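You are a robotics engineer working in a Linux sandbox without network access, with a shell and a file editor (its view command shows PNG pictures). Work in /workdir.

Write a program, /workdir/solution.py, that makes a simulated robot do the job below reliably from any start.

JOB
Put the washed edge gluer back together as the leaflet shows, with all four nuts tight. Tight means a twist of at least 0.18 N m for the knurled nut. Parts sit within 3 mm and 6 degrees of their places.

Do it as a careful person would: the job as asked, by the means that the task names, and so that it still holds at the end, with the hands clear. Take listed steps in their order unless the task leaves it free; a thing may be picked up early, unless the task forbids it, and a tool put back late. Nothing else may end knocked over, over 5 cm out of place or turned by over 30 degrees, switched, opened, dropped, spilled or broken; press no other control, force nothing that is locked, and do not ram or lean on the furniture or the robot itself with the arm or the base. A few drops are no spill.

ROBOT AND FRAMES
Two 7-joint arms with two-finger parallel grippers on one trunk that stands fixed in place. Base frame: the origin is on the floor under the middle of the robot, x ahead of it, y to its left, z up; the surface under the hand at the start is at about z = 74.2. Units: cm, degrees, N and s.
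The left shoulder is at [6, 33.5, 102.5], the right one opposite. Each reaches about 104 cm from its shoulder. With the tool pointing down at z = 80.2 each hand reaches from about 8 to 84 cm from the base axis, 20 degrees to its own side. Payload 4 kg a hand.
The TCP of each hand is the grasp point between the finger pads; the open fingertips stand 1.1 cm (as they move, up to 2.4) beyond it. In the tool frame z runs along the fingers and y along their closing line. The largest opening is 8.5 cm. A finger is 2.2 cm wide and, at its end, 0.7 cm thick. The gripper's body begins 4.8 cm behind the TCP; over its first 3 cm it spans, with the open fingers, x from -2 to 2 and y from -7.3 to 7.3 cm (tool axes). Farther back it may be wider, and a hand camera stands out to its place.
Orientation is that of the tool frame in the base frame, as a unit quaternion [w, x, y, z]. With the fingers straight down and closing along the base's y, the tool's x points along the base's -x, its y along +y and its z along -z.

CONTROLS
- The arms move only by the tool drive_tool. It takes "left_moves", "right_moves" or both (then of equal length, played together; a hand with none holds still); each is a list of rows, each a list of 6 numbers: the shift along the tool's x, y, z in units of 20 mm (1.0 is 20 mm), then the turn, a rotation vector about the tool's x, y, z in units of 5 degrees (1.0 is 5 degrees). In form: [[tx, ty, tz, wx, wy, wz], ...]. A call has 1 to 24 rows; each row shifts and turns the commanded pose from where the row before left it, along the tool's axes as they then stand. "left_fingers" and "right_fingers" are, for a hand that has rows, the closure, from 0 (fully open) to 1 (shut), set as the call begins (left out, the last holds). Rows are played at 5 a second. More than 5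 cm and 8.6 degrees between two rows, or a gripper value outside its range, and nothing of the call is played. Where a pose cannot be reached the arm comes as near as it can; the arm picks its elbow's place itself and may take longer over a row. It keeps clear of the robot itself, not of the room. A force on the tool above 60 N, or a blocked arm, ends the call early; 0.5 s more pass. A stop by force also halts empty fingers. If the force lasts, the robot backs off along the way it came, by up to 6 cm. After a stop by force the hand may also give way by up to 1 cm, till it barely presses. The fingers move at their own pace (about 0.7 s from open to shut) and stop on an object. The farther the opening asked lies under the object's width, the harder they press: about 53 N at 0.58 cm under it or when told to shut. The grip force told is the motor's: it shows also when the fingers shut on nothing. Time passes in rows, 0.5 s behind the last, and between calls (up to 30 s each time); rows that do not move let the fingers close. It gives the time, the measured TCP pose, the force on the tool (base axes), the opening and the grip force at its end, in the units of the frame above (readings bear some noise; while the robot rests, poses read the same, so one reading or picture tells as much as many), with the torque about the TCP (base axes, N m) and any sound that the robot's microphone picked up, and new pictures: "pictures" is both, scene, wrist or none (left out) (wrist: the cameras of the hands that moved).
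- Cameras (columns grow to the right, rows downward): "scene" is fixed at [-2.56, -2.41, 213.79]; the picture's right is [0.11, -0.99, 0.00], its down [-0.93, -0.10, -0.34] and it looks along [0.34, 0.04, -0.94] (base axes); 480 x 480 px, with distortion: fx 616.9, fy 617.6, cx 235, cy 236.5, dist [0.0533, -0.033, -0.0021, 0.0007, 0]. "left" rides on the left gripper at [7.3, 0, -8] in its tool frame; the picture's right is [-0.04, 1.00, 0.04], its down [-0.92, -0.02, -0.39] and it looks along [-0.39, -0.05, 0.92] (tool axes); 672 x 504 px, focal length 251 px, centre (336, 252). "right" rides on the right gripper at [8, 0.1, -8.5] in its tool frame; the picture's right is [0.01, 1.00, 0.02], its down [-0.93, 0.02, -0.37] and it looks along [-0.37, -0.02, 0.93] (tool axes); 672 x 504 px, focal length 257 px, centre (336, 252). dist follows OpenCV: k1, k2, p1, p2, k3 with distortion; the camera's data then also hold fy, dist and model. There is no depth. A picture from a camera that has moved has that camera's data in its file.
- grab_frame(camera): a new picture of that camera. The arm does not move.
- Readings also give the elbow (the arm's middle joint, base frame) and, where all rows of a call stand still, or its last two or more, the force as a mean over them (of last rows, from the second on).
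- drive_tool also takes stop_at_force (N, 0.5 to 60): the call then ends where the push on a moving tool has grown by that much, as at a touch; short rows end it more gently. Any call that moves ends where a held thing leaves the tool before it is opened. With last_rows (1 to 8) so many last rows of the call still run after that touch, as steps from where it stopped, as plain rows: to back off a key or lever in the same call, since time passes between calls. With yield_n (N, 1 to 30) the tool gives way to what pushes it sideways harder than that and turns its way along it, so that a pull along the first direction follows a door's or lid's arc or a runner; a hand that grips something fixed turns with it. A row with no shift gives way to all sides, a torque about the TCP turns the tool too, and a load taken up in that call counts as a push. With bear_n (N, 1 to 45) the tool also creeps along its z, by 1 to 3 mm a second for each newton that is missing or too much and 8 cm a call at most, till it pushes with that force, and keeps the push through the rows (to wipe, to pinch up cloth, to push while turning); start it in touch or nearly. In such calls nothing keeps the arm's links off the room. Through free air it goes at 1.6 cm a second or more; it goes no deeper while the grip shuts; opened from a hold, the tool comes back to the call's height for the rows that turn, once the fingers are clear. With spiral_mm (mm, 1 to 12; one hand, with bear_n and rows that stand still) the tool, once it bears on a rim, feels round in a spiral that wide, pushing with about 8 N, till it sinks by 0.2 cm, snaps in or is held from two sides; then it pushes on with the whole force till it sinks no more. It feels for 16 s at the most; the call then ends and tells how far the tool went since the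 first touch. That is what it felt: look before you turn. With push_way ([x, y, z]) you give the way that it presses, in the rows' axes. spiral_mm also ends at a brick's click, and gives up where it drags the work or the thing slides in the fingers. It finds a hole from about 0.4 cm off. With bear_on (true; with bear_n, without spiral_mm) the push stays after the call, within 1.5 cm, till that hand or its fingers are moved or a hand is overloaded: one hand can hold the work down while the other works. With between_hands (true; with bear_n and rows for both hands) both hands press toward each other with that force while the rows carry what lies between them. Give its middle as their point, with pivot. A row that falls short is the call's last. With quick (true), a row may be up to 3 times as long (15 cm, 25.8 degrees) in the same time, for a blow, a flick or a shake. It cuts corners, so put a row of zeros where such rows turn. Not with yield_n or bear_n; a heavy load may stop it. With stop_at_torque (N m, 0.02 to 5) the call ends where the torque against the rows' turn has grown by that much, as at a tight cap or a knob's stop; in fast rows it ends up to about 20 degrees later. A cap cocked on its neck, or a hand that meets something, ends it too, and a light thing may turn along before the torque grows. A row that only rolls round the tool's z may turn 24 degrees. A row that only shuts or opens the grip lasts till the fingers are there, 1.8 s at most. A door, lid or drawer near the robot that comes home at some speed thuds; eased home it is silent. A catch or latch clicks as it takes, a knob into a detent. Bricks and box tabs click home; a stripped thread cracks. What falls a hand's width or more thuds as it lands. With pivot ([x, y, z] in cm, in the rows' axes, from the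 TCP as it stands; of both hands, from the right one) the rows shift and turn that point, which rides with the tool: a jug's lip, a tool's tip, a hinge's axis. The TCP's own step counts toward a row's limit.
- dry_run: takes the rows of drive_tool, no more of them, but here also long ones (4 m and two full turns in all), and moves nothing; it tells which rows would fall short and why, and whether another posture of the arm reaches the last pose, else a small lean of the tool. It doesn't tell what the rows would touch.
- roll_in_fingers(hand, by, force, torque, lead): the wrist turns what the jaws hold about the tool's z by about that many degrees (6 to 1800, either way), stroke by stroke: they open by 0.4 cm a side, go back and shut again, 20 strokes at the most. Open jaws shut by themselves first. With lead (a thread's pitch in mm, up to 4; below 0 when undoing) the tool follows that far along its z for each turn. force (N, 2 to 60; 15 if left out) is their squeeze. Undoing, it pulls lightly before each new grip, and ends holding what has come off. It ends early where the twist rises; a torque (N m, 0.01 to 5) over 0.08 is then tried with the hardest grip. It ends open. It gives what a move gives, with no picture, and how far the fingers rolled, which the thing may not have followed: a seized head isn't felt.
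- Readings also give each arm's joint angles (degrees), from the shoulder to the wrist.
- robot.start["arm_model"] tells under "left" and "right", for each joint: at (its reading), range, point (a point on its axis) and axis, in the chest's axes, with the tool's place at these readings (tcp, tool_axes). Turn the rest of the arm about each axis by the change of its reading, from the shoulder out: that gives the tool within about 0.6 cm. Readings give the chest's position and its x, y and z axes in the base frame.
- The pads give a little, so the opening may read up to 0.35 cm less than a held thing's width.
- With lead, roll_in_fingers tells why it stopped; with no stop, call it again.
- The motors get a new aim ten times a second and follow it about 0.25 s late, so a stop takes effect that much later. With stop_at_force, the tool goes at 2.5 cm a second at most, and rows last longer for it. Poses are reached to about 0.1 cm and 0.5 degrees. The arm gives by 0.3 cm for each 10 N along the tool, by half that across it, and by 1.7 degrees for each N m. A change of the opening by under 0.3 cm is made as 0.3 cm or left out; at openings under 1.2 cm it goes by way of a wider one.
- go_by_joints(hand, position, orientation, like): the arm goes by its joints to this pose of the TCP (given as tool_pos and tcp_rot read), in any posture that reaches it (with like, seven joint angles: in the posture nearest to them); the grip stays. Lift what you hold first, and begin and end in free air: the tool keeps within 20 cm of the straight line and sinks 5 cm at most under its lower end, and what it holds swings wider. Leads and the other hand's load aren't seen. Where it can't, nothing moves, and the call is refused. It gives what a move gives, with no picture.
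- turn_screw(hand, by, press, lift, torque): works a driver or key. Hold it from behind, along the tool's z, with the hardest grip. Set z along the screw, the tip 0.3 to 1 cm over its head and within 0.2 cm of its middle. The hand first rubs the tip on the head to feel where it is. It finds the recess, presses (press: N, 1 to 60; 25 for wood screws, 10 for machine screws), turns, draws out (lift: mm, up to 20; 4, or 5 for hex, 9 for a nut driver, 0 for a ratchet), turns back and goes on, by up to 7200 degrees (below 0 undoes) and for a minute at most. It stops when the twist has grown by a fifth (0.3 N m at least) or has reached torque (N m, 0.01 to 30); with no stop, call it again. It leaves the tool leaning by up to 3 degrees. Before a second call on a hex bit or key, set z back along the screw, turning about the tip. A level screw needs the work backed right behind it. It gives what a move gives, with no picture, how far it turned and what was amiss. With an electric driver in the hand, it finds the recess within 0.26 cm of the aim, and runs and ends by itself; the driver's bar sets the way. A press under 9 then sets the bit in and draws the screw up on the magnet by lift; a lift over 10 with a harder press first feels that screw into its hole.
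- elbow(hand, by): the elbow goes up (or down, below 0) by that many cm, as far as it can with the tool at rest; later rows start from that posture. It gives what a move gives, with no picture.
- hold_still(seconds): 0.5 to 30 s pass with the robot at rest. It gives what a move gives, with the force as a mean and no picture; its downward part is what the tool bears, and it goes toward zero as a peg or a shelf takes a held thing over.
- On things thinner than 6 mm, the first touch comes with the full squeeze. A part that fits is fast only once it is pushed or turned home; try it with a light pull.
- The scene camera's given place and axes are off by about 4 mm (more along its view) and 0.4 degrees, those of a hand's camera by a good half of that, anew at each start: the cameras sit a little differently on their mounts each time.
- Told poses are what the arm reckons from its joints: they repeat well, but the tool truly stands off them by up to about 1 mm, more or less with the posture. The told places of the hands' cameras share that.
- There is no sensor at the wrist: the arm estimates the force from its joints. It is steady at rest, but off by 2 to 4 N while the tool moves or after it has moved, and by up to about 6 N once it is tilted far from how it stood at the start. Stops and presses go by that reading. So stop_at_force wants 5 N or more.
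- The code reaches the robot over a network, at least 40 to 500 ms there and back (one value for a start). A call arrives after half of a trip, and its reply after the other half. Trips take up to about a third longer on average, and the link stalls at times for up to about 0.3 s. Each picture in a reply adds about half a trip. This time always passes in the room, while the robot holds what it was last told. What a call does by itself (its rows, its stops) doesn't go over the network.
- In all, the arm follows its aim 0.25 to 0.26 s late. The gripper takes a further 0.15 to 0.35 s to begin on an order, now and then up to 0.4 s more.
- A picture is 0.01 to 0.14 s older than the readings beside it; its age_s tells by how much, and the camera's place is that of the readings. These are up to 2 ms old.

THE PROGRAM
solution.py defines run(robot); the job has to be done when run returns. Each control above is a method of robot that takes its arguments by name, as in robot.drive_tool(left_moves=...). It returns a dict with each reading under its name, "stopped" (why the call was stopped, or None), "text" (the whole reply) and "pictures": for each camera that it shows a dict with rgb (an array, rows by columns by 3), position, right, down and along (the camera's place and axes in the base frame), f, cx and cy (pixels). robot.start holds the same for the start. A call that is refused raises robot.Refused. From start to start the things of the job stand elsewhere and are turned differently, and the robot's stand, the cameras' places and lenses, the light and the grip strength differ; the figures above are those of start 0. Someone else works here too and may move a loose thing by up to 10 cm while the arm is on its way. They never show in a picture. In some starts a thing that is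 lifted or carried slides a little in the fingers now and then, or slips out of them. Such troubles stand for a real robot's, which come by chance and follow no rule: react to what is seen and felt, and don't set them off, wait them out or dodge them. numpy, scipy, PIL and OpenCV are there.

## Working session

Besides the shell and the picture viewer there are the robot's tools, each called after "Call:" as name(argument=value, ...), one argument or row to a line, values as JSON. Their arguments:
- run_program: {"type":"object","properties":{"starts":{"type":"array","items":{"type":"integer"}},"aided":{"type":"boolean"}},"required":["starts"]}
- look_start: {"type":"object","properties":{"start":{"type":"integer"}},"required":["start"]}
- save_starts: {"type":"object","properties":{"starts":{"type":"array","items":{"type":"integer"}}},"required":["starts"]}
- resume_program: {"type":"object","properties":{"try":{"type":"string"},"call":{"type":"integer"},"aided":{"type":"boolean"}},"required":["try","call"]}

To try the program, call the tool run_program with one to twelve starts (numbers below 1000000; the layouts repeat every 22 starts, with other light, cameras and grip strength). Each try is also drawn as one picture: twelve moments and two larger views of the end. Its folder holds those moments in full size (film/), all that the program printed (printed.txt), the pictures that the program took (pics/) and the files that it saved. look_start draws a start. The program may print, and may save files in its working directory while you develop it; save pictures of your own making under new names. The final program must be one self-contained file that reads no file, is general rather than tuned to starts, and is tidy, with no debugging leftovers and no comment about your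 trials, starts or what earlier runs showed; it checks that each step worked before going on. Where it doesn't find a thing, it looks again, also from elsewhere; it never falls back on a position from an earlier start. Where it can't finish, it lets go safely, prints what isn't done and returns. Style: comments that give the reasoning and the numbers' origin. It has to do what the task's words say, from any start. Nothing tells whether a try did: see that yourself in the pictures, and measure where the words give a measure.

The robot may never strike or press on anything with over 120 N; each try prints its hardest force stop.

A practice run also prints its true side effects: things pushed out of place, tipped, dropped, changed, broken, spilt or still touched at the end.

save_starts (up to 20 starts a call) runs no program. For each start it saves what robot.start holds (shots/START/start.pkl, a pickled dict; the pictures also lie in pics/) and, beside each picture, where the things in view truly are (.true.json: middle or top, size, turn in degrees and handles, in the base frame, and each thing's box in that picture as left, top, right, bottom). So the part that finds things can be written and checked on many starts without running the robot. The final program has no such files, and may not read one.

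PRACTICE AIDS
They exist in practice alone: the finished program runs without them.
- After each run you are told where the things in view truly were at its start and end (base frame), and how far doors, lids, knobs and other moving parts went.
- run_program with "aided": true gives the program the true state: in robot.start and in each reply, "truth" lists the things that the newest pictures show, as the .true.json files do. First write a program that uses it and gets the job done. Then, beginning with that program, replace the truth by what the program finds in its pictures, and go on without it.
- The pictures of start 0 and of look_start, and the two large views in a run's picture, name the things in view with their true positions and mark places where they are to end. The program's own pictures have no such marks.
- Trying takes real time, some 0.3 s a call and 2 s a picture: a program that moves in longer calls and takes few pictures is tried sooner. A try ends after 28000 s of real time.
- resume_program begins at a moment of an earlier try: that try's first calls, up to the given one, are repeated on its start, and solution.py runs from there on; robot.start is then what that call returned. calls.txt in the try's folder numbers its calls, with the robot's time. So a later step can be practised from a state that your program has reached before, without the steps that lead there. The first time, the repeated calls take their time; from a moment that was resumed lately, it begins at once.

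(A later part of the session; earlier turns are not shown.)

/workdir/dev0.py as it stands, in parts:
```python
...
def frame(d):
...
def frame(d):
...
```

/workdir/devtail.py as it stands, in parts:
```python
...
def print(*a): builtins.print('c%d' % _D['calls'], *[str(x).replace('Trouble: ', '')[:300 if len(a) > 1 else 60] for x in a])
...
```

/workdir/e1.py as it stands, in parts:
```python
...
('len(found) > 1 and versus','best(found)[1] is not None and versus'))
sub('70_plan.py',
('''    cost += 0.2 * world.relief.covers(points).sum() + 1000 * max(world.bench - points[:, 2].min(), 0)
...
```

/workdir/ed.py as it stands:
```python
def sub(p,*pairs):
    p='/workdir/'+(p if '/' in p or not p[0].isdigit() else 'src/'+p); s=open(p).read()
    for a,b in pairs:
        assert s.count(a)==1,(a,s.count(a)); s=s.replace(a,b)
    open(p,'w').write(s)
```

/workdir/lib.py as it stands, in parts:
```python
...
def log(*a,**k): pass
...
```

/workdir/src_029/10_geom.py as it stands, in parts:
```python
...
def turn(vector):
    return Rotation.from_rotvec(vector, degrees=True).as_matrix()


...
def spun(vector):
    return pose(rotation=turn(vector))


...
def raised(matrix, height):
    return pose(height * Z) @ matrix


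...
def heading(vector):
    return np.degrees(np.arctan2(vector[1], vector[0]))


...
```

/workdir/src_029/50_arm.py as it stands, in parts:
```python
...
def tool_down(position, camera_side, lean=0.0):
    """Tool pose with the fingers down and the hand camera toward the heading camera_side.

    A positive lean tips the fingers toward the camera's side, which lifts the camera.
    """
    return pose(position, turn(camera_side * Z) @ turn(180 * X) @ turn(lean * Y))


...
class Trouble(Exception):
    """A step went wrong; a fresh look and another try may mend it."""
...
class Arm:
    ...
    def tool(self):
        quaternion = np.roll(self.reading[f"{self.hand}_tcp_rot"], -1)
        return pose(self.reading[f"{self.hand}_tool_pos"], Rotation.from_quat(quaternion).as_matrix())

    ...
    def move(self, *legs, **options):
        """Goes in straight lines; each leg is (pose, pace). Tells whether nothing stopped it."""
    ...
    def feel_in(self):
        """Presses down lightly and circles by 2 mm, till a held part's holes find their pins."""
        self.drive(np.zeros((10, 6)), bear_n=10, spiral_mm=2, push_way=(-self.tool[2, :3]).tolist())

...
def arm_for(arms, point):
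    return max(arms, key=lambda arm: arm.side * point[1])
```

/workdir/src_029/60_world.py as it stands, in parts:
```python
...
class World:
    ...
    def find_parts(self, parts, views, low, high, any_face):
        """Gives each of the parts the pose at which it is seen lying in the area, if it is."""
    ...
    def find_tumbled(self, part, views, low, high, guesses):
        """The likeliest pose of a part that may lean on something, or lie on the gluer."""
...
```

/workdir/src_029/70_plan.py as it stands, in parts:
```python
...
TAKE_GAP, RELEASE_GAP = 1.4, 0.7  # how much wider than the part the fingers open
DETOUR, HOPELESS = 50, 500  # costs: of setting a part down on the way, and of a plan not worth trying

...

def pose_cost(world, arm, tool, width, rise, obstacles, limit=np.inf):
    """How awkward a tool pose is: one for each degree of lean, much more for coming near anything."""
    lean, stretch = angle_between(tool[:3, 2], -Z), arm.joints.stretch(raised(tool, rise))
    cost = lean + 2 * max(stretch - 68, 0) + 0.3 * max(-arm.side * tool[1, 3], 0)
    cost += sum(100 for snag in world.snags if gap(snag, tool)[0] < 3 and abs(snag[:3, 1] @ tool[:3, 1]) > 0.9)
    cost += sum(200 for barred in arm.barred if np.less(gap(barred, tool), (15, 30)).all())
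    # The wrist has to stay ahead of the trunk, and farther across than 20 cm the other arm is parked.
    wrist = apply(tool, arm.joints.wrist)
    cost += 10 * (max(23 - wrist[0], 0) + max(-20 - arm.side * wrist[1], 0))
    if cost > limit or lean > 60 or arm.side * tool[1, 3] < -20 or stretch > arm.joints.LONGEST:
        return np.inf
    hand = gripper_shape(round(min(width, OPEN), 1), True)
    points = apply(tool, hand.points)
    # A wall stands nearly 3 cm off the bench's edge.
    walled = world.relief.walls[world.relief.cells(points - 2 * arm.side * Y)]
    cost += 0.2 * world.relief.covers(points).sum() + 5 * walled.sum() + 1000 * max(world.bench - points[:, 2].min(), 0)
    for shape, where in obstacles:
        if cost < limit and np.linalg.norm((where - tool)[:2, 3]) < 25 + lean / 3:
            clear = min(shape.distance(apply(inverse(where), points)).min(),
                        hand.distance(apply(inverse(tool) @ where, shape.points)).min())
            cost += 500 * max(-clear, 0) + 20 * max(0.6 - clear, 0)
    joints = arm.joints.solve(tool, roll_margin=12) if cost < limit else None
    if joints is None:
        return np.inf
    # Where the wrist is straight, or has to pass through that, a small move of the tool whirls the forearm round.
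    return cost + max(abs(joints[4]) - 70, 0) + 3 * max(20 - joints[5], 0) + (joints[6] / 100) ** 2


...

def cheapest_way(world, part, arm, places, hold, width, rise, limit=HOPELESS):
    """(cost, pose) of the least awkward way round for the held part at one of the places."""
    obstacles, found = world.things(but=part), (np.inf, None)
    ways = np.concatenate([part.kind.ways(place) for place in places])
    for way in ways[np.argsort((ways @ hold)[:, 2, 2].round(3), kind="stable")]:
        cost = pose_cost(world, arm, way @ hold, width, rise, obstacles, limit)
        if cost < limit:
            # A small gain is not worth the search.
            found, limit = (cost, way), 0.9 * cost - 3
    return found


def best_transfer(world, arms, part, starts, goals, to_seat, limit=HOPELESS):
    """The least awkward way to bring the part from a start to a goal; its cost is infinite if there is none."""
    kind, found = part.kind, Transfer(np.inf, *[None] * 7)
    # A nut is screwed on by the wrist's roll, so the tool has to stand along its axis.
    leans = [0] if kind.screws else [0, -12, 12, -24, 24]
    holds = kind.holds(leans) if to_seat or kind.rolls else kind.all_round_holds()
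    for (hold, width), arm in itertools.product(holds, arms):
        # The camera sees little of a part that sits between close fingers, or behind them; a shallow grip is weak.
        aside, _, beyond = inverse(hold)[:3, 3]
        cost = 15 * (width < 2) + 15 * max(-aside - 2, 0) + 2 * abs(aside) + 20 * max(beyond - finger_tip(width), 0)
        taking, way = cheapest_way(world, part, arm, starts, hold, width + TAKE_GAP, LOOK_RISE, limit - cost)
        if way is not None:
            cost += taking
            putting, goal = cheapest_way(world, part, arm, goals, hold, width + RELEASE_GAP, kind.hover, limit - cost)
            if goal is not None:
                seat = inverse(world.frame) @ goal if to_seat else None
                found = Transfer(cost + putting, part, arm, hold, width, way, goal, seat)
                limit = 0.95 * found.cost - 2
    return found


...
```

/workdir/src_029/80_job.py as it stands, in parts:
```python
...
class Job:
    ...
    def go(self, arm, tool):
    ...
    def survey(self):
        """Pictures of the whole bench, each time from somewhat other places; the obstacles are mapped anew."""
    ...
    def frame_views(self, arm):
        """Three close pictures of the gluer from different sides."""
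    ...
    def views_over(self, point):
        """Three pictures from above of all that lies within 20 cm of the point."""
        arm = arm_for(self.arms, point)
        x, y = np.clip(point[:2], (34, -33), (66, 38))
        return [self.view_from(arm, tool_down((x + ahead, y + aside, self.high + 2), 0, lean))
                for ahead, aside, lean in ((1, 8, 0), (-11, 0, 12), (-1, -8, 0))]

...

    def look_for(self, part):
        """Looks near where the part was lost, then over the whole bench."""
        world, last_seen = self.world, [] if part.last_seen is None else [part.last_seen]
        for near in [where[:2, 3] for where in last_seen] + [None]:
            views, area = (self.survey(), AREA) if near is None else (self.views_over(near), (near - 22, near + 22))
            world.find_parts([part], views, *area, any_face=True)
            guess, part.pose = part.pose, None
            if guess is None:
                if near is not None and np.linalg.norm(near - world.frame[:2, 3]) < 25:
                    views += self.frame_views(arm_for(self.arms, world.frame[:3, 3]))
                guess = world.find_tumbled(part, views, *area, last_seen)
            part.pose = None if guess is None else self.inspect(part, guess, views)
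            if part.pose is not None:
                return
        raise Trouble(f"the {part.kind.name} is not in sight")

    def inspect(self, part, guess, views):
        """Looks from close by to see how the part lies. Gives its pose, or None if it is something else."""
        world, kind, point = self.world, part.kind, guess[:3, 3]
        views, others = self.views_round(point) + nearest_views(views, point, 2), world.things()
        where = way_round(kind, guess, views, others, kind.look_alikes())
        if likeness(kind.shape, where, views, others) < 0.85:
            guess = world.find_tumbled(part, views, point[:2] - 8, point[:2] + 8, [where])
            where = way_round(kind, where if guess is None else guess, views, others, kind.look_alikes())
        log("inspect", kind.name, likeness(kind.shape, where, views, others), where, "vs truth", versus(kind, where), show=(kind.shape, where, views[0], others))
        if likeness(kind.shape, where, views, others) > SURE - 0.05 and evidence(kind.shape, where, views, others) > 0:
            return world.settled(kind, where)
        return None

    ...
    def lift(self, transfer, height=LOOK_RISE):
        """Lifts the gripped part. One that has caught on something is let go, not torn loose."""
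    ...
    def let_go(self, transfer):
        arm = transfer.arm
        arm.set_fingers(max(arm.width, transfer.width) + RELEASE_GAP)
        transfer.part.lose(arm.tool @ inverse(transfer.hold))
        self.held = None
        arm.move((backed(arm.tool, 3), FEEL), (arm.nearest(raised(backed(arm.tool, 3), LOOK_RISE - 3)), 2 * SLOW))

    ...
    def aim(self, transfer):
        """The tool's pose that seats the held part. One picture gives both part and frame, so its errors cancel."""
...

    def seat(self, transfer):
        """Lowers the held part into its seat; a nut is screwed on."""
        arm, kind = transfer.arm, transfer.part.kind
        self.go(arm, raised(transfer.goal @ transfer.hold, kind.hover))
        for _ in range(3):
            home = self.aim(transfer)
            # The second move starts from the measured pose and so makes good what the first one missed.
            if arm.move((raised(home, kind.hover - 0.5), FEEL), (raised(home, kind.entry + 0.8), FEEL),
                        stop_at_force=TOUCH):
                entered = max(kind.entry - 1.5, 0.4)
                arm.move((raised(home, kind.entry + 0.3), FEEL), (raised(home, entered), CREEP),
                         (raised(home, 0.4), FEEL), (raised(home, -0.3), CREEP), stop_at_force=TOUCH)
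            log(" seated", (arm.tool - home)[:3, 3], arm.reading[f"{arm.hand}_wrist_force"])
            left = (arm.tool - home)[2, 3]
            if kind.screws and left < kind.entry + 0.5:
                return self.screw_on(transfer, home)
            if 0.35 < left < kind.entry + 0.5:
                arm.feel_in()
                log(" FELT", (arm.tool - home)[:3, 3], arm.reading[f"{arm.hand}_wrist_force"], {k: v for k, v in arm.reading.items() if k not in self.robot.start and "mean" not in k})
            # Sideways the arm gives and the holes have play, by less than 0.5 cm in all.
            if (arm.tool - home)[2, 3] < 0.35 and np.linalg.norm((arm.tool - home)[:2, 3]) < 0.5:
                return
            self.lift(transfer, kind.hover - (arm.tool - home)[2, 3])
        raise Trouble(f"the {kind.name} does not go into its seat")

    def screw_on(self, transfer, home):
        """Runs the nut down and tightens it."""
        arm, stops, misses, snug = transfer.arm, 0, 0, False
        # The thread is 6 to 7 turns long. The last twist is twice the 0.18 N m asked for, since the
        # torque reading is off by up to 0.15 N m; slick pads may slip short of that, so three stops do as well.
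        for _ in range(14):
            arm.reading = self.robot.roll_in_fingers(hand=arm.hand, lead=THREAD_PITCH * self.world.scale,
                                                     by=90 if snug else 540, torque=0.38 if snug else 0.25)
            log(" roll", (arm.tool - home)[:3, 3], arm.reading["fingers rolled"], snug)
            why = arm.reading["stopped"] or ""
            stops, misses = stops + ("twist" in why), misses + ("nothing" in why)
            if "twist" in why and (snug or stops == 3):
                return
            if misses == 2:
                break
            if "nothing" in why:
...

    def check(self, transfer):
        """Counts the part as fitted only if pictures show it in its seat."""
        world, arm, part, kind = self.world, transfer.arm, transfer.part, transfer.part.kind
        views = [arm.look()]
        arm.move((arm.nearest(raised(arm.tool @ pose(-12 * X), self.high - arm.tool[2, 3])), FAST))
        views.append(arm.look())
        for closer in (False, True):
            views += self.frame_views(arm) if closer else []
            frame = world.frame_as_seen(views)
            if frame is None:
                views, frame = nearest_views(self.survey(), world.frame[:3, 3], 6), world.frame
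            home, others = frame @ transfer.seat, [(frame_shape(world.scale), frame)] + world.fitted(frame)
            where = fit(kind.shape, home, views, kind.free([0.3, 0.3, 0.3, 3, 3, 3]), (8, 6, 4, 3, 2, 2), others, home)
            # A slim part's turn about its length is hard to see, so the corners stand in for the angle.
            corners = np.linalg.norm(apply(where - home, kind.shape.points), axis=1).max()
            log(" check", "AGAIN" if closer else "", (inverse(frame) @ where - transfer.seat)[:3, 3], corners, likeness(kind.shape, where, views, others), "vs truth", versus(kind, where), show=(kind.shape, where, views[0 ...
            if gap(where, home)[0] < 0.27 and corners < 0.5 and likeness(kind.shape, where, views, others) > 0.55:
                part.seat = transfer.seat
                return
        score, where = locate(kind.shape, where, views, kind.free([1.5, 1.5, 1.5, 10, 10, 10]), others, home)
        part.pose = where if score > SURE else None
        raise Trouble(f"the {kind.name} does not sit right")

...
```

Call:
resume_program(
  try="029_start46",
  call=256,
  aided=true,
)

```text
start 46: the program ran to its end; ended at 793 s after 13 calls; force stops 0; side effects: the hand isn't clear of gluer frame; picture: runs/032_start46/film.png
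truly, at the start (base frame, cm): gluer frame middle [46.3, -1.1, 79.6], turned -79.0 degrees; glue pan middle [34.6, 13.2, 75.8], turned 67.0 degrees; glue roller middle [46.2, 24.9, 77.5], turned -97.0 degrees; pressure roller middle [28.7, 33.3, 75.7], turned 153.0 degrees; bearing block middle [61.6, 5.2, 76.1], turned 175.0 degrees; bearing cap middle [57.6, -12.5, 75.0], turned 113.0 degrees; bearing block middle [54.0, -20.6, 76.1], turned 162.0 degrees; bearing cap middle [61.8, -33.9, 75.0], turned 69.0 degrees; glue wiper middle [27.6, 24.2, 75.1], turned -39.0 degrees; feed table middle [30.3, -16.0, 74.7], turned 31.0 degrees; delivery table middle [30.8, -35.2, 74.7], turned -133.0 degrees; side guide middle [59.5, -23.6, 75.2], turned -144.0 degrees; knurled nut middle [64.1, -1.1, 74.9], turned 71.0 degrees; knurled nut middle [30.0, 7.1, 74.9], turned 107.0 degrees; knurled nut middle [43.8, -17.1, 74.9], turned -82.0 degrees; knurled nut middle [38.6, 29.6, 74.9], turned -66.0 degrees
truly, at the end (base frame, cm): gluer frame middle [46.6, -1.4, 79.6], turned -82.0 degrees; glue pan middle [46.6, -1.4, 77.1], turned 98.0 degrees; glue roller middle [46.7, -2.2, 79.2], turned -82.0 degrees; pressure roller middle [46.5, -1.5, 82.8], turned 98.0 degrees; bearing block middle [45.7, 4.5, 81.0], turned -82.0 degrees; bearing cap middle [47.4, -7.5, 83.5], turned -82.0 degrees; bearing block middle [47.4, -7.5, 81.0], turned -82.0 degrees; bearing cap middle [45.6, 4.6, 83.5], turned 99.0 degrees; glue wiper middle [49.6, -1.0, 79.6], turned -82.0 degrees; feed table middle [30.3, -16.0, 74.7], turned 31.0 degrees; delivery table middle [30.8, -35.2, 74.7], turned -133.0 degrees; side guide middle [59.5, -23.6, 75.2], turned -144.0 degrees; knurled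 nut middle [64.1, -1.1, 74.9], turned 71.0 degrees; knurled nut middle [43.2, 4.2, 84.8], turned -97.0 degrees; knurled nut middle [48.5, 18.1, 74.9], turned -166.0 degrees; knurled nut middle [38.6, 29.6, 74.9], turned -66.0 degrees
start [47.59, 5.23, 87.33] [-1.2, -0.7, -4.7] 2.49 [42.1, 43.2, -0.8, 75.0, 0.7, 61.8, -32.1] stopped in row 6 (ri [([46.2, -1.2, 79.6], -79.0, 0), ([47.5, 5.3, 85.5], -88.0, 0)]
40.0 [47.81, 4.96, 87.66] [-1.4, -0.5, 0.3] 3.72 [47.0, 42.7, 9.2, 75.7, -7.1, 61.7, -65.9] None [([46.6, -1.4, 79.6], -82.0, 0), ([47.5, 5.2, 85.2], -126.0, 33)]
40.0 [47.78, 4.93, 87.98] [-2.2, -2.0, -1.0] 3.59 [52.4, 43.1, 19.3, 75.7, -14.7, 63.3, -100.6] None [([46.6, -1.4, 79.6], -82.0, 0)]
0.0 [47.79, 4.92, 87.97] [-2.2, -1.9, -1.0] 0.0 [52.4, 43.1, 19.3, 75.7, -14.7, 63.3, -100.6] the jaws are shut, a [([46.6, -1.4, 79.6], -82.0, 0)]
0.0 [47.78, 4.93, 87.97] [-2.2, -2.2, -1.0] 0.0 [52.4, 43.1, 19.3, 75.7, -14.7, 63.3, -100.6] the jaws are shut, a [([46.6, -1.4, 79.6], -82.0, 0)]
0.0 [47.78, 4.93, 87.97] [-2.2, -1.9, -1.1] 0.0 [52.4, 43.1, 19.3, 75.7, -14.7, 63.3, -100.6] the jaws are shut, a [([46.6, -1.4, 79.6], -82.0, 0)]
0.0 [47.79, 4.92, 87.97] [-2.3, -2.0, -1.1] 0.0 [52.4, 43.1, 19.3, 75.7, -14.7, 63.3, -100.6] the jaws are shut, a [([46.6, -1.4, 79.6], -82.0, 0)]
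```

```bash
cd /workdir; grep -h -B1 -A5 " roll " runs/023_start1[6-7]/log.txt | grep "seated\|roll" | head -14 | cut -c1-100; cat > solution.py <<'E'
import numpy as np
def run(robot):
    def show(tag,r):
        g=robot.grab_frame(camera='right')
        tcp=np.array(r['right_tool_pos'])
        print(tag,r['time_s'],r['right_tool_pos'],r['right_wrist_force'],r['right_wrist_torque'][2],r['right_width'],r['right_joint angles'][::2],str(r.get('stopped'))[:20],[(t['centre'],t['yaw'],t['tilt']) for t in g['truth'] if t['name']=='gluer frame' or t['name']=='knurled nut' and np.linalg.norm(np.array(t['centre'])[:2]-tcp[:2])<4.5])
    show('start',robot.start)
    for k in range(3):
        r=robot.drive_tool(right_moves=[[0,0,0.12*5/360/2,0,0,1]]*8); show('own',r)
    for by in (40,540,540):
        r=robot.roll_in_fingers(hand='right',by=by,torque=.25,lead=1.25*.968); show(r.get('fingers rolled'),r)
E
```

```text
c224 533s  seated [0.04 -0.02 0.64] [0.60 -1.00 -0.30]
c225 569s  roll [0.06 0.00 0.45] 540.00 False
c227 615s  roll [0.10 -0.08 0.01] 540.00 False
c229 662s  roll [0.05 -0.01 -0.13] 540.00 False
c231 708s  roll [-0.04 0.02 -0.11] 540.00 False
c233 722s  roll [0.00 0.00 0.20] 8.00 False
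c235 742s  roll [0.00 -0.03 0.08] 1.00 True
c256 784s  seated [-0.01 -0.01 0.61] [1.00 0.40 1.40]
c257 830s  roll [0.08 -0.04 0.50] 540.00 False
c259 878s  roll [0.08 0.01 0.06] 540.00 False
c261 925s  roll [-0.04 0.02 0.06] 540.00 False
c263 974s  roll [-0.02 -0.04 -0.04] 540.00 False
c265 988s  roll [0.01 -0.02 0.15] 11.00 False
c267 1001s  roll [-0.02 0.02 0.08] 1.00 True
```

Call:
resume_program(
  try="029_start46",
  call=256,
  aided=true,
)

```text
start 46: the program ran to its end; ended at 803 s after 13 calls; force stops 0; side effects: the hand isn't clear of gluer frame; picture: runs/033_start46/film.png
truly, at the start (base frame, cm): gluer frame middle [46.3, -1.1, 79.6], turned -79.0 degrees; glue pan middle [34.6, 13.2, 75.8], turned 67.0 degrees; glue roller middle [46.2, 24.9, 77.5], turned -97.0 degrees; pressure roller middle [28.7, 33.3, 75.7], turned 153.0 degrees; bearing block middle [61.6, 5.2, 76.1], turned 175.0 degrees; bearing cap middle [57.6, -12.5, 75.0], turned 113.0 degrees; bearing block middle [54.0, -20.6, 76.1], turned 162.0 degrees; bearing cap middle [61.8, -33.9, 75.0], turned 69.0 degrees; glue wiper middle [27.6, 24.2, 75.1], turned -39.0 degrees; feed table middle [30.3, -16.0, 74.7], turned 31.0 degrees; delivery table middle [30.8, -35.2, 74.7], turned -133.0 degrees; side guide middle [59.5, -23.6, 75.2], turned -144.0 degrees; knurled nut middle [64.1, -1.1, 74.9], turned 71.0 degrees; knurled nut middle [30.0, 7.1, 74.9], turned 107.0 degrees; knurled nut middle [43.8, -17.1, 74.9], turned -82.0 degrees; knurled nut middle [38.6, 29.6, 74.9], turned -66.0 degrees
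truly, at the end (base frame, cm): gluer frame middle [46.1, -0.9, 79.6], turned -78.0 degrees; glue pan middle [46.1, -0.9, 77.1], turned 103.0 degrees; glue roller middle [46.2, -1.6, 79.2], turned -78.0 degrees; pressure roller middle [46.1, -0.9, 82.8], turned 102.0 degrees; bearing block middle [44.9, 5.0, 81.0], turned -78.0 degrees; bearing cap middle [47.4, -6.8, 83.5], turned -78.0 degrees; bearing block middle [47.4, -6.8, 81.0], turned -78.0 degrees; bearing cap middle [44.8, 5.1, 83.5], turned 102.0 degrees; glue wiper middle [49.0, -0.2, 79.6], turned -78.0 degrees; feed table middle [30.3, -16.0, 74.7], turned 31.0 degrees; delivery table middle [30.8, -35.2, 74.7], turned -133.0 degrees; side guide middle [59.5, -23.6, 75.2], turned -144.0 degrees; knurled nut middle [63.7, -1.2, 74.9], turned 71.0 degrees; knurled nut middle [42.4, 4.6, 84.8], turned -94.0 degrees; knurled nut middle [66.4, -1.2, 74.9], turned 148.0 degrees; knurled nut middle [38.6, 29.6, 74.9], turned -66.0 degrees
start 770.5 [47.59, 5.23, 87.33] [-1.2, -0.7, -4.7] 0.32 2.49 [42.1, -0.8, 0.7, -32.1] stopped in row 6 (ri [([46.2, -1.2, 79.6], -79.0, 0), ([47.5, 5.3, 85.5], -88.0, 0)]
own 772.9 [47.61, 5.23, 87.53] [-0.4, 0.1, -1.6] 0.11 2.43 [47.6, 9.4, -7.0, -66.8] None [([46.1, -0.9, 79.6], -78.0, 0), ([47.6, 5.3, 85.4], -132.0, 0)]
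own 775.4 [47.68, 5.25, 87.48] [-1.7, 0.7, 0.7] 0.16 2.43 [53.0, 19.4, -14.6, -101.3] None [([46.1, -0.9, 79.6], -78.0, 0), ([47.7, 5.3, 85.4], -172.0, 0)]
own 777.8 [47.67, 5.24, 87.44] [-2.6, -2.7, 0.4] 0.12 2.43 [57.9, 29.2, -22.2, -135.7] None [([46.1, -0.9, 79.6], -78.0, 0), ([47.7, 5.4, 85.4], 148.0, 0)]
40.0 783.5 [47.66, 5.18, 87.55] [-2.0, -0.8, -1.2] 0.19 3.59 [62.7, 38.9, -29.4, -170.7] None [([46.1, -0.9, 79.6], -78.0, 0), ([48.5, 4.8, 85.0], 74.0, 76)]
0.0 800.4 [48.01, 4.78, 87.66] [-0.6, 0.4, 0.1] 0.18 0.0 [38.3, -6.4, 4.6, -14.2] the grip shut on not [([46.1, -0.9, 79.6], -78.0, 0)]
0.0 802.8 [48.0, 4.78, 87.65] [-0.7, 0.4, 0.0] 0.18 0.0 [38.3, -6.4, 4.6, -14.2] the jaws are shut, a [([46.1, -0.9, 79.6], -78.0, 0)]
```

```bash
cd /workdir && cat > diag.py <<'E'
import numpy as np
H='right'
def show(robot,tag,r):
    g=robot.grab_frame(camera=H); tcp=np.array(r[H+'_tool_pos'])
    print(tag,r[H+'_tool_pos'],r[H+'_wrist_force'],r[H+'_wrist_torque'],r[H+'_width'],str(r.get('stopped'))[:16],[l for l in r['text'].splitlines() if 'heard' in l],*[(*t['centre'],t['yaw'],t['tilt']) for t in g['truth'] if t['name']=='gluer frame' or t['name']=='knurled nut' and np.linalg.norm(np.array(t['centre'])[:2]-tcp[:2])<4.5])
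def drive(robot,tag,rows,**k): show(robot,tag,robot.drive_tool(**{H+'_moves':rows},**k))
E
cat diag.py > solution.py; cat >> solution.py <<'E'
def run(robot):
    show(robot,'start',robot.start)
    for k in range(3): drive(robot,'still',[[0]*6])
    for k in range(9): drive(robot,'roll',[[0,0,0,0,0,1]])
    drive(robot,'up',[[0,0,-.05,0,0,0]]*3)
E
```

```text
(no output)
```

Call:
resume_program(
  try="029_start46",
  call=256,
  aided=true,
)

```text
start 46: the program ran to its end; ended at 785 s after 27 calls; force stops 0; side effects: gluer nut is still touched; picture: runs/034_start46/film.png
truly, at the start (base frame, cm): gluer frame middle [46.3, -1.1, 79.6], turned -79.0 degrees; glue pan middle [34.6, 13.2, 75.8], turned 67.0 degrees; glue roller middle [46.2, 24.9, 77.5], turned -97.0 degrees; pressure roller middle [28.7, 33.3, 75.7], turned 153.0 degrees; bearing block middle [61.6, 5.2, 76.1], turned 175.0 degrees; bearing cap middle [57.6, -12.5, 75.0], turned 113.0 degrees; bearing block middle [54.0, -20.6, 76.1], turned 162.0 degrees; bearing cap middle [61.8, -33.9, 75.0], turned 69.0 degrees; glue wiper middle [27.6, 24.2, 75.1], turned -39.0 degrees; feed table middle [30.3, -16.0, 74.7], turned 31.0 degrees; delivery table middle [30.8, -35.2, 74.7], turned -133.0 degrees; side guide middle [59.5, -23.6, 75.2], turned -144.0 degrees; knurled nut middle [64.1, -1.1, 74.9], turned 71.0 degrees; knurled nut middle [30.0, 7.1, 74.9], turned 107.0 degrees; knurled nut middle [43.8, -17.1, 74.9], turned -82.0 degrees; knurled nut middle [38.6, 29.6, 74.9], turned -66.0 degrees
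truly, at the end (base frame, cm): gluer frame middle [46.2, -1.1, 79.6], turned -79.0 degrees; glue pan middle [46.2, -1.1, 77.1], turned 101.0 degrees; glue roller middle [46.3, -1.8, 79.2], turned -79.0 degrees; pressure roller middle [46.2, -1.1, 82.8], turned 101.0 degrees; bearing block middle [45.0, 4.8, 81.0], turned -79.0 degrees; bearing cap middle [47.3, -7.1, 83.5], turned -79.0 degrees; bearing block middle [47.4, -7.1, 81.0], turned -79.0 degrees; bearing cap middle [45.0, 4.9, 83.5], turned 101.0 degrees; glue wiper middle [49.1, -0.5, 79.6], turned -79.0 degrees; feed table middle [30.3, -16.0, 74.7], turned 31.0 degrees; delivery table middle [30.8, -35.2, 74.7], turned -133.0 degrees; side guide middle [59.5, -23.6, 75.2], turned -144.0 degrees; knurled nut middle [42.6, 4.4, 84.8], turned -95.0 degrees; knurled nut middle [47.5, 5.4, 85.3], turned -141.0 degrees; knurled nut middle [38.6, 29.6, 74.9], turned -66.0 degrees; roller rest middle [49.8, 25.2, 76.1], turned -97.0 degrees
start [47.59, 5.23, 87.33] [-1.2, -0.7, -4.7] [0.32, -0.37, 0.32] 2.49 stopped in row 6 [] (46.2, -1.2, 79.6, -79.0, 0) (47.5, 5.3, 85.5, -88.0, 0)
still [47.71, 5.22, 87.53] [-0.9, 0.6, -0.5] [-0.07, -0.01, 0.04] 2.49 None [] (46.3, -1.2, 79.6, -80.0, 0) (47.6, 5.2, 85.4, -88.0, 1)
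still [47.72, 5.08, 87.35] [-2.2, -2.0, -3.7] [0.02, -0.71, 0.07] 2.43 None [] (46.2, -1.4, 79.6, -80.0, 0) (47.6, 5.1, 85.3, -95.0, 0)
still [47.73, 5.08, 87.35] [-0.9, -3.8, -4.4] [-0.06, -0.75, 0.09] 2.43 None [] (46.2, -1.4, 79.6, -80.0, 0) (47.6, 5.1, 85.3, -95.0, 0)
roll [47.76, 5.08, 87.55] [-0.8, -4.5, -0.9] [0.17, -0.34, 0.02] 2.43 None [] (46.2, -1.4, 79.6, -80.0, 0) (47.6, 5.1, 85.5, -100.0, 1)
roll [47.75, 5.08, 87.56] [-0.2, -3.8, -2.5] [0.04, -0.33, 0.14] 2.43 None [] (46.2, -1.4, 79.6, -80.0, 0) (47.6, 5.1, 85.5, -105.0, 1)
roll [47.65, 5.25, 87.55] [-1.3, -1.7, -0.4] [0.33, -0.24, -0.01] 2.43 None [] (46.2, -1.4, 79.6, -80.0, 0) (47.5, 5.3, 85.5, -110.0, 1)
roll [47.62, 5.3, 87.51] [-4.2, -2.4, 0.3] [0.38, -0.47, 0.11] 2.43 None [] (46.2, -1.1, 79.6, -79.0, 0) (47.5, 5.4, 85.4, -116.0, 1)
roll [47.59, 5.29, 87.38] [-4.3, 0.3, -4.2] [0.28, -0.33, 0.13] 2.43 None [] (46.2, -1.1, 79.6, -79.0, 0) (47.5, 5.4, 85.3, -121.0, 0)
roll [47.59, 5.28, 87.38] [-2.5, -0.7, -2.7] [0.54, -0.19, 0.15] 2.43 None [] (46.2, -1.1, 79.6, -79.0, 0) (47.5, 5.4, 85.3, -126.0, 0)
roll [47.58, 5.27, 87.38] [-4.1, -0.7, -4.5] [0.29, -0.37, 0.11] 2.43 None [] (46.2, -1.1, 79.6, -79.0, 0) (47.5, 5.4, 85.3, -131.0, 0)
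roll [47.58, 5.27, 87.38] [-6.0, 0.7, -5.6] [0.13, -0.55, 0.24] 2.43 None [] (46.2, -1.1, 79.6, -79.0, 0) (47.5, 5.4, 85.3, -136.0, 0)
roll [47.58, 5.26, 87.38] [-3.4, 1.1, -5.6] [0.11, -0.13, 0.09] 2.43 None [] (46.2, -1.1, 79.6, -79.0, 0) (47.5, 5.4, 85.3, -141.0, 0)
up [47.58, 5.26, 87.38] [-2.8, 1.8, -8.2] [0.14, -0.18, 0.09] 2.43 None [] (46.2, -1.1, 79.6, -79.0, 0) (47.5, 5.4, 85.3, -141.0, 0)
```

```bash
cd /workdir; cat diag.py > solution.py; cat >> solution.py <<'E'
def run(robot):
    show(robot,'start',robot.start)
    for off in (.4,0):
        drive(robot,'down',[[off/2,0,.25,0,0,0]])
        drive(robot,'bear',[[0,0,0,0,0,1]]*20,bear_n=8)
        drive(robot,'still',[[0]*6]*2)
        drive(robot,'pull',[[0,0,-.0625,0,0,0]]*2)
        if off:
            r=robot.drive_tool(right_moves=[[0]*6]); dz=robot.start['right_tool_pos'][2]-r['right_tool_pos'][2]
            if r['right_wrist_force'][2]<-5: return
            drive(robot,'back',[[0,0,-dz/8,0,0,0]]*4+[[0,0,0,0,0,-2]]*10+[[-off/2,0,0,0,0,0]])
    for by in (540,):
        r=robot.roll_in_fingers(hand='right',by=by,torque=.25,lead=1.25*.968); show(robot,r.get('fingers rolled'),r)
E
```

```text
(no output)
```

Call:
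resume_program(
  try="029_start46",
  call=255,
  aided=true,
)

```text
start 46: the program ran to its end; ended at 837 s after 22 calls; force stops 0; side effects: the hand isn't clear of gluer presser; picture: runs/035_start46/film.png
truly, at the start (base frame, cm): gluer frame middle [46.3, -1.1, 79.6], turned -79.0 degrees; glue pan middle [34.6, 13.2, 75.8], turned 67.0 degrees; glue roller middle [46.2, 24.9, 77.5], turned -97.0 degrees; pressure roller middle [28.7, 33.3, 75.7], turned 153.0 degrees; bearing block middle [61.6, 5.2, 76.1], turned 175.0 degrees; bearing cap middle [57.6, -12.5, 75.0], turned 113.0 degrees; bearing block middle [54.0, -20.6, 76.1], turned 162.0 degrees; bearing cap middle [61.8, -33.9, 75.0], turned 69.0 degrees; glue wiper middle [27.6, 24.2, 75.1], turned -39.0 degrees; feed table middle [30.3, -16.0, 74.7], turned 31.0 degrees; delivery table middle [30.8, -35.2, 74.7], turned -133.0 degrees; side guide middle [59.5, -23.6, 75.2], turned -144.0 degrees; knurled nut middle [64.1, -1.1, 74.9], turned 71.0 degrees; knurled nut middle [30.0, 7.1, 74.9], turned 107.0 degrees; knurled nut middle [43.8, -17.1, 74.9], turned -82.0 degrees; knurled nut middle [38.6, 29.6, 74.9], turned -66.0 degrees
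truly, at the end (base frame, cm): gluer frame middle [46.3, -1.2, 79.6], turned -80.0 degrees; glue pan middle [46.3, -1.2, 77.1], turned 101.0 degrees; glue roller middle [46.4, -2.0, 79.2], turned -79.0 degrees; pressure roller middle [46.3, -1.3, 82.8], turned 101.0 degrees; bearing block middle [45.1, 4.7, 81.0], turned -80.0 degrees; bearing cap middle [47.4, -7.3, 83.5], turned -79.0 degrees; bearing block middle [47.4, -7.3, 81.0], turned -80.0 degrees; bearing cap middle [45.1, 4.8, 83.5], turned 100.0 degrees; glue wiper middle [49.2, -0.6, 79.6], turned -80.0 degrees; feed table middle [30.3, -16.0, 74.7], turned 31.0 degrees; delivery table middle [30.8, -35.2, 74.7], turned -133.0 degrees; side guide middle [59.5, -23.6, 75.2], turned -144.0 degrees; knurled nut middle [64.1, -1.1, 74.9], turned 71.0 degrees; knurled nut middle [42.7, 4.3, 84.8], turned -95.0 degrees; knurled nut middle [47.6, 5.2, 85.1], turned -7.0 degrees; knurled nut middle [38.6, 29.6, 74.9], turned -66.0 degrees
start [47.7, 5.17, 88.25] [-2.0, -1.5, 1.7] [0.26, -0.28, 0.25] 2.49 None [] (46.3, -1.2, 79.6, -80.0, 0) (47.6, 5.2, 86.2, -86.0, 0)
down [48.03, 5.24, 87.66] [-1.0, 0.5, -0.2] [-0.04, -0.2, 0.33] 2.49 None [] (46.3, -1.2, 79.6, -80.0, 0) (48.0, 5.3, 85.7, -86.0, 0)
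bear [48.2, 5.21, 87.47] [-1.4, -1.9, 10.4] [0.0, 0.04, 0.03] 2.49 None [] (46.3, -1.2, 79.6, -80.0, 0) (48.2, 5.3, 85.4, 174.0, 1)
still [48.2, 5.22, 87.47] [-1.5, -1.8, 10.6] [0.01, 0.02, 0.02] 2.49 None [] (46.3, -1.2, 79.6, -80.0, 0) (48.2, 5.3, 85.4, 174.0, 1)
pull [48.18, 5.2, 87.47] [-1.5, -0.8, 7.2] [-0.01, -0.09, 0.02] 2.49 None [] (46.3, -1.2, 79.6, -80.0, 0) (48.2, 5.3, 85.4, 174.0, 1)
back [47.66, 5.2, 87.87] [0.5, -1.1, -2.3] [0.35, 0.01, 0.22] 2.49 None [] (46.3, -1.2, 79.6, -80.0, 0) (47.6, 5.2, 85.8, -86.0, 0)
down [47.67, 5.18, 87.31] [-0.3, 0.6, -1.7] [0.18, -0.28, 0.26] 2.49 None [] (46.3, -1.2, 79.6, -80.0, 0) (47.6, 5.2, 85.3, -86.0, 0)
bear [47.62, 5.13, 87.3] [-3.0, -2.4, 8.7] [-0.15, -0.06, 0.21] 2.49 None [] (46.3, -1.2, 79.6, -80.0, 0) (47.6, 5.2, 85.3, 174.0, 0)
still [47.62, 5.13, 87.3] [-1.5, -2.3, 6.9] [0.09, 0.5, 0.14] 2.49 None [] (46.3, -1.2, 79.6, -80.0, 0) (47.6, 5.2, 85.3, 174.0, 0)
pull [47.62, 5.13, 87.3] [-1.1, -0.8, 6.7] [-0.16, 0.02, 0.15] 2.49 None [] (46.3, -1.2, 79.6, -80.0, 0) (47.6, 5.2, 85.3, 174.0, 0)
540.0 [47.72, 5.19, 87.22] [-1.6, -0.5, -3.4] [0.03, -0.33, 0.11] 3.72 None [] (46.3, -1.2, 79.6, -80.0, 0) (47.6, 5.2, 85.1, -7.0, 0)
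```

```bash
cd /workdir && python - <<'E'
from ed import sub
sub('70_plan.py',('def pose_cost(world, arm, tool, width, rise, obstacles, limit=np.inf):','def pose_cost(world, arm, tool, width, rise, obstacles, limit=np.inf, roll=0):'),
('roll_margin=12) if','roll_margin=12 + roll) if'),
('''rise, limit=HOPELESS):
    """(cost, pose) of the least awkward way round for the held part at one of the places."""''','''rise, limit=HOPELESS, roll=0):
    """(cost, pose) of the least awkward way round for the held part at one of the places, with room to roll."""'''),
('way @ hold, width, rise, obstacles, limit)','way @ hold, width, rise, obstacles, limit, roll)'),
('''            putting, goal = cheapest_way(world, part, arm, goals, hold, width + RELEASE_GAP, kind.hover, limit - cost)
''','''            putting, goal = cheapest_way(world, part, arm, goals, hold, width + RELEASE_GAP, kind.hover, limit - cost,
                                         FIRST_TURN * (kind.screws and to_seat))
'''),
('DETOUR, HOPELESS = 50','FIRST_TURN = 100  # degrees that a nut is turned before the fingers first open; its thread holds from about 25 on\nDETOUR, HOPELESS = 50'))
s=open('src/80_job.py').read()
a=s.index('    def look_for(self, part):'); b=s.index('    def inspect(')
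s=s[:a]+'''    def sightings(self, part):
        """Where the part may be, with the pictures that say so: near where it was lost, then over the whole bench."""
        world, last_seen = self.world, [] if part.last_seen is None else [part.last_seen]
        for near in [where[:2, 3] for where in last_seen] + [None]:
            views, area = (self.survey(), AREA) if near is None else (self.views_over(near), (near - 22, near + 22))
            world.find_parts([part], views, *area, any_face=True)
            lying, part.pose = part.pose, None
            yield lying, views
            if near is not None and np.linalg.norm(near - world.frame[:2, 3]) < 25:
                views += self.frame_views(arm_for(self.arms, world.frame[:3, 3]))
            yield world.find_tumbled(part, views, *area, last_seen), views

    def look_for(self, part):
        for guess, views in self.sightings(part):
            part.pose = None if guess is None else self.inspect(part, guess, views)
            if part.pose is not None:
                return
        raise Trouble(f"the {part.kind.name} is not in sight")

'''+s[b:]
a=s.index('    def seat(self, transfer):'); b=s.index('    def check(')
s=s[:a]+'''    def seat(self, transfer):
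        """Brings the held part into its seat; a nut is screwed on."""
        arm, kind = transfer.arm, transfer.part.kind
        enter = self.start_thread if kind.screws else self.lower
        self.go(arm, raised(transfer.goal @ transfer.hold, kind.hover))
        for _ in range(3):
            home = self.aim(transfer)
            # The hand halts just short: the next move starts from the measured pose and makes good what this missed.
            approach = (raised(home, kind.hover - 0.5), FEEL), (raised(home, kind.entry + 0.8), FEEL)
            if arm.move(*approach, stop_at_force=TOUCH) and enter(arm, home, kind.entry):
                if kind.screws:
                    self.screw_on(transfer, home)
                return
            self.lift(transfer, kind.hover - (arm.tool - home)[2, 3])
        raise Trouble(f"the {kind.name} does not go into its seat")

    @staticmethod
    def lower(arm, home, entry):
        """Lowers the held part by feel, slowest where it enters and where it lands. Tells whether it got home."""
        arm.move((raised(home, entry + 0.3), FEEL), (raised(home, max(entry - 1.5, 0.4)), CREEP),
                 (raised(home, 0.4), FEEL), (raised(home, -0.3), CREEP), stop_at_force=TOUCH)
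        log(" seated", (arm.tool - home)[:3, 3], arm.reading[f"{arm.hand}_wrist_force"])
        if 0.35 < (arm.tool - home)[2, 3] < entry + 0.5:
            arm.feel_in()
            log(" FELT", (arm.tool - home)[:3, 3], arm.reading[f"{arm.hand}_wrist_force"])
        # Sideways the arm gives and the holes have play, by less than 0.5 cm in all.
        return (arm.tool - home)[2, 3] < 0.35 and np.linalg.norm((arm.tool - home)[:2, 3]) < 0.5

    @staticmethod
    def start_thread(arm, home, entry):
        """Starts the held nut on its stud with a light push and a turn. Tells whether a light pull finds it caught."""
        # The thread draws the nut in by 2 mm as it catches; a hand that stopped at the touch would pluck it off again.
        pressed = raised(home, entry - 0.4)
        arm.move((raised(home, entry + 0.3), FEEL), (pressed, FEEL), (pressed @ spun(FIRST_TURN * Z), FEEL))
        started = arm.tool
        # The first of this rise takes the push off, and the last 3.5 mm pull with 11 N.
        arm.move((raised(started, (started - pressed)[2, 3] + 0.35), FEEL))
        log(" thread", (started - pressed)[:3, 3], "rose", (arm.tool - started)[2, 3], arm.reading[f"{arm.hand}_wrist_force"])
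        return (arm.tool - started)[2, 3] < 0.17 and arm.move((raised(arm.tool, -0.4), FEEL))

    def screw_on(self, transfer, home):
        """Runs the nut down and tightens it."""
        arm, stops, snug = transfer.arm, 0, False
        # The thread is 6 to 7 turns long. The last twist is twice the 0.18 N m asked for, since the
        # torque reading is off by up to 0.15 N m; slick pads may slip short of that, so three stops do as well.
        for _ in range(14):
            arm.reading = self.robot.roll_in_fingers(hand=arm.hand, lead=THREAD_PITCH * self.world.scale,
                                                     by=90 if snug else 540, torque=0.38 if snug else 0.25)
            log(" roll", (arm.tool - home)[:3, 3], arm.reading["fingers rolled"], snug, str(arm.reading["stopped"])[:130])
            why = arm.reading["stopped"] or ""
            stops += "twist" in why
            if "twist" in why and (snug or stops == 3):
                return
            if "nothing" in why:
                break
            snug = "twist" in why
            # The hand creeps as it rolls, so the open fingers are set back onto the stud's axis, deep round the nut.
            on_axis = tool_down(home[:3, 3] + (0.05 if snug else 0.15) * Z, heading(arm.tool[:3, 0]))
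            arm.move((on_axis, CREEP), stop_at_force=TOUCH)
        self.let_go(transfer)
        raise Trouble("a nut did not come tight")

'''+s[b:]
open('src/80_job.py','w').write(s)
E
grep -l "nothing" runs/0[12]*/log.txt; grep -h -B3 -A3 "nothing" runs/0[12]*/log.txt | cut -c1-130 | head -40
cat > x6.py <<'E'
# dev only: give up the second nut after its first roll, to practise taking over a nut on its stud
_so=Job.screw_on; _cnt=[0]
def _so2(self,transfer,home):
    _cnt[0]+=1
    if _cnt[0]==2:
        arm=transfer.arm; arm.reading=self.robot.roll_in_fingers(hand=arm.hand,lead=1.2,by=int(self.world.frame[0,3]*100)%500+30,torque=.25)
        log('INJECT threaded'); self.let_go(transfer); raise Trouble('left on stud')
    return _so(self,transfer,home)
Job.screw_on=_so2
E
python final.py check; python build.py - x6.py; python t19.py | cut -d' ' -f1,12-15 | tr '\n' ';'
```

```text
runs/014_start11/log.txt
runs/014_start3/log.txt
runs/014_start6/log.txt
runs/015_start15/log.txt
runs/024_start2/log.txt
runs/024_start5/log.txt
c258 629s  held SLID [-0.23 -0.06 0.32] 3.90 0.90 0.67 like 0.94 w -0.08 vs truth [-0.13 -0.23 -0.19] #56
c258 629s  frame [0.00 0.01 -0.04] 0.09 0.86 #57
c260 634s  seated [0.02 -0.00 0.49] [0.70 -2.00 3.80]
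c261 658s    ! roll_in_fingers the grip shut on nothing heard: thud
c261 658s  roll [0.05 -0.00 0.22] 220.00
c263 662s    ! roll_in_fingers the jaws are shut, and hold nothing
c263 662s  roll [-0.02 0.01 0.69] 220.00
c265 665s    ! roll_in_fingers the jaws are shut, and hold nothing
c265 665s  roll [-0.01 0.01 0.79] 220.00
c267 668s    ! roll_in_fingers the jaws are shut, and hold nothing
c267 668s  roll [-0.00 0.01 0.70] 220.00
c269 671s    ! roll_in_fingers the jaws are shut, and hold nothing
c269 671s  roll [-0.01 -0.02 0.80] 220.00
c271 674s    ! roll_in_fingers the jaws are shut, and hold nothing
c271 674s  roll [0.09 -0.01 0.72] 220.00
c273 677s    ! roll_in_fingers the jaws are shut, and hold nothing
c273 677s  roll [-0.03 0.06 0.74] 220.00
c275 680s    ! roll_in_fingers the jaws are shut, and hold nothing
c275 680s  roll [-0.03 -0.03 0.74] 220.00
c276 681s TROUBLE a nut does not come tight
c278 684s --- checkpoint, real 765 s
--
c316 914s  frame [0.10 -0.09 0.09] 0.15 0.82 #68
c318 918s  seated [0.05 0.05 0.39] [0.60 -0.10 3.10]
c319 982s  roll [0.02 -0.01 0.16] 870.00
c321 1027s    ! roll_in_fingers the grip shut on nothing
c321 1027s  roll [0.36 0.06 0.97] 1220.00
c323 1031s    ! roll_in_fingers the jaws are shut, and hold nothing
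c323 1031s  roll [0.05 0.03 0.73] 1220.00
c325 1034s    ! roll_in_fingers the jaws are shut, and hold nothing
c325 1034s  roll [0.04 0.02 0.73] 1220.00
c327 1037s    ! roll_in_fingers the jaws are shut, and hold nothing
c327 1037s  roll [-0.02 -0.03 0.74] 1220.00
c329 1040s    ! roll_in_fingers the jaws are shut, and hold nothing
c329 1040s  roll [-0.07 -0.07 0.74] 1220.00
c331 1044s    ! roll_in_fingers the jaws are shut, and hold nothing
c331 1044s  roll [-0.04 -0.03 0.74] 1220.00
c333 1047s    ! roll_in_fingers the jaws are shut, and hold nothing
c333 1047s  roll [-0.08 -0.13 0.71] 1220.00
c334 1048s TROUBLE a nut does not come tight
undefined set() unused set() set()
built; undefined: set()
0 l5/15 r2/15 r0/15 l36D/16;1 r1/15 r1/15 l0/15 r0/15;2 l0/16 r1/16 r34/26 l9/16;3 r2/15 r0/15 l59D/26 r2/15;4 r0/16 l3/16 r0/16 r1/16;5 l0/15 l2/15 r0/15 l9/15;6 r0/16 r8/16 r4/16 r0/16;7 l0/15 r28/15 r44D/26 r1D/16;8 r0/15 l0/15 r0/15 r9/15;9 r39D/16 l21/15 r0/15 r0/15;10 r22/15 r7/15 r16/15 r0/15;11 r1/16 r22/26 l10/16 r4/16;12 l0/16 r0/16 r0/16 r1/16;13 r0/15 r1/15 l0/15 r36D/15;14 r0/15 r46/26 r0/15 r14/15;15 r0/15 r0/15 r18/15 r8D/15;16 l6/15 r22/15 r2/15 r7/15;17 l8/16 l0/16 r1/16 r0/25;18 l0/15 r0/15 r7/15 r4D/15;19 r2/15 l1/15 r2/15 r31D/26;20 l0/15 r0/15 r1/21 l38/15;21 r6/15 l3/15 r0/26 r9/15;
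```

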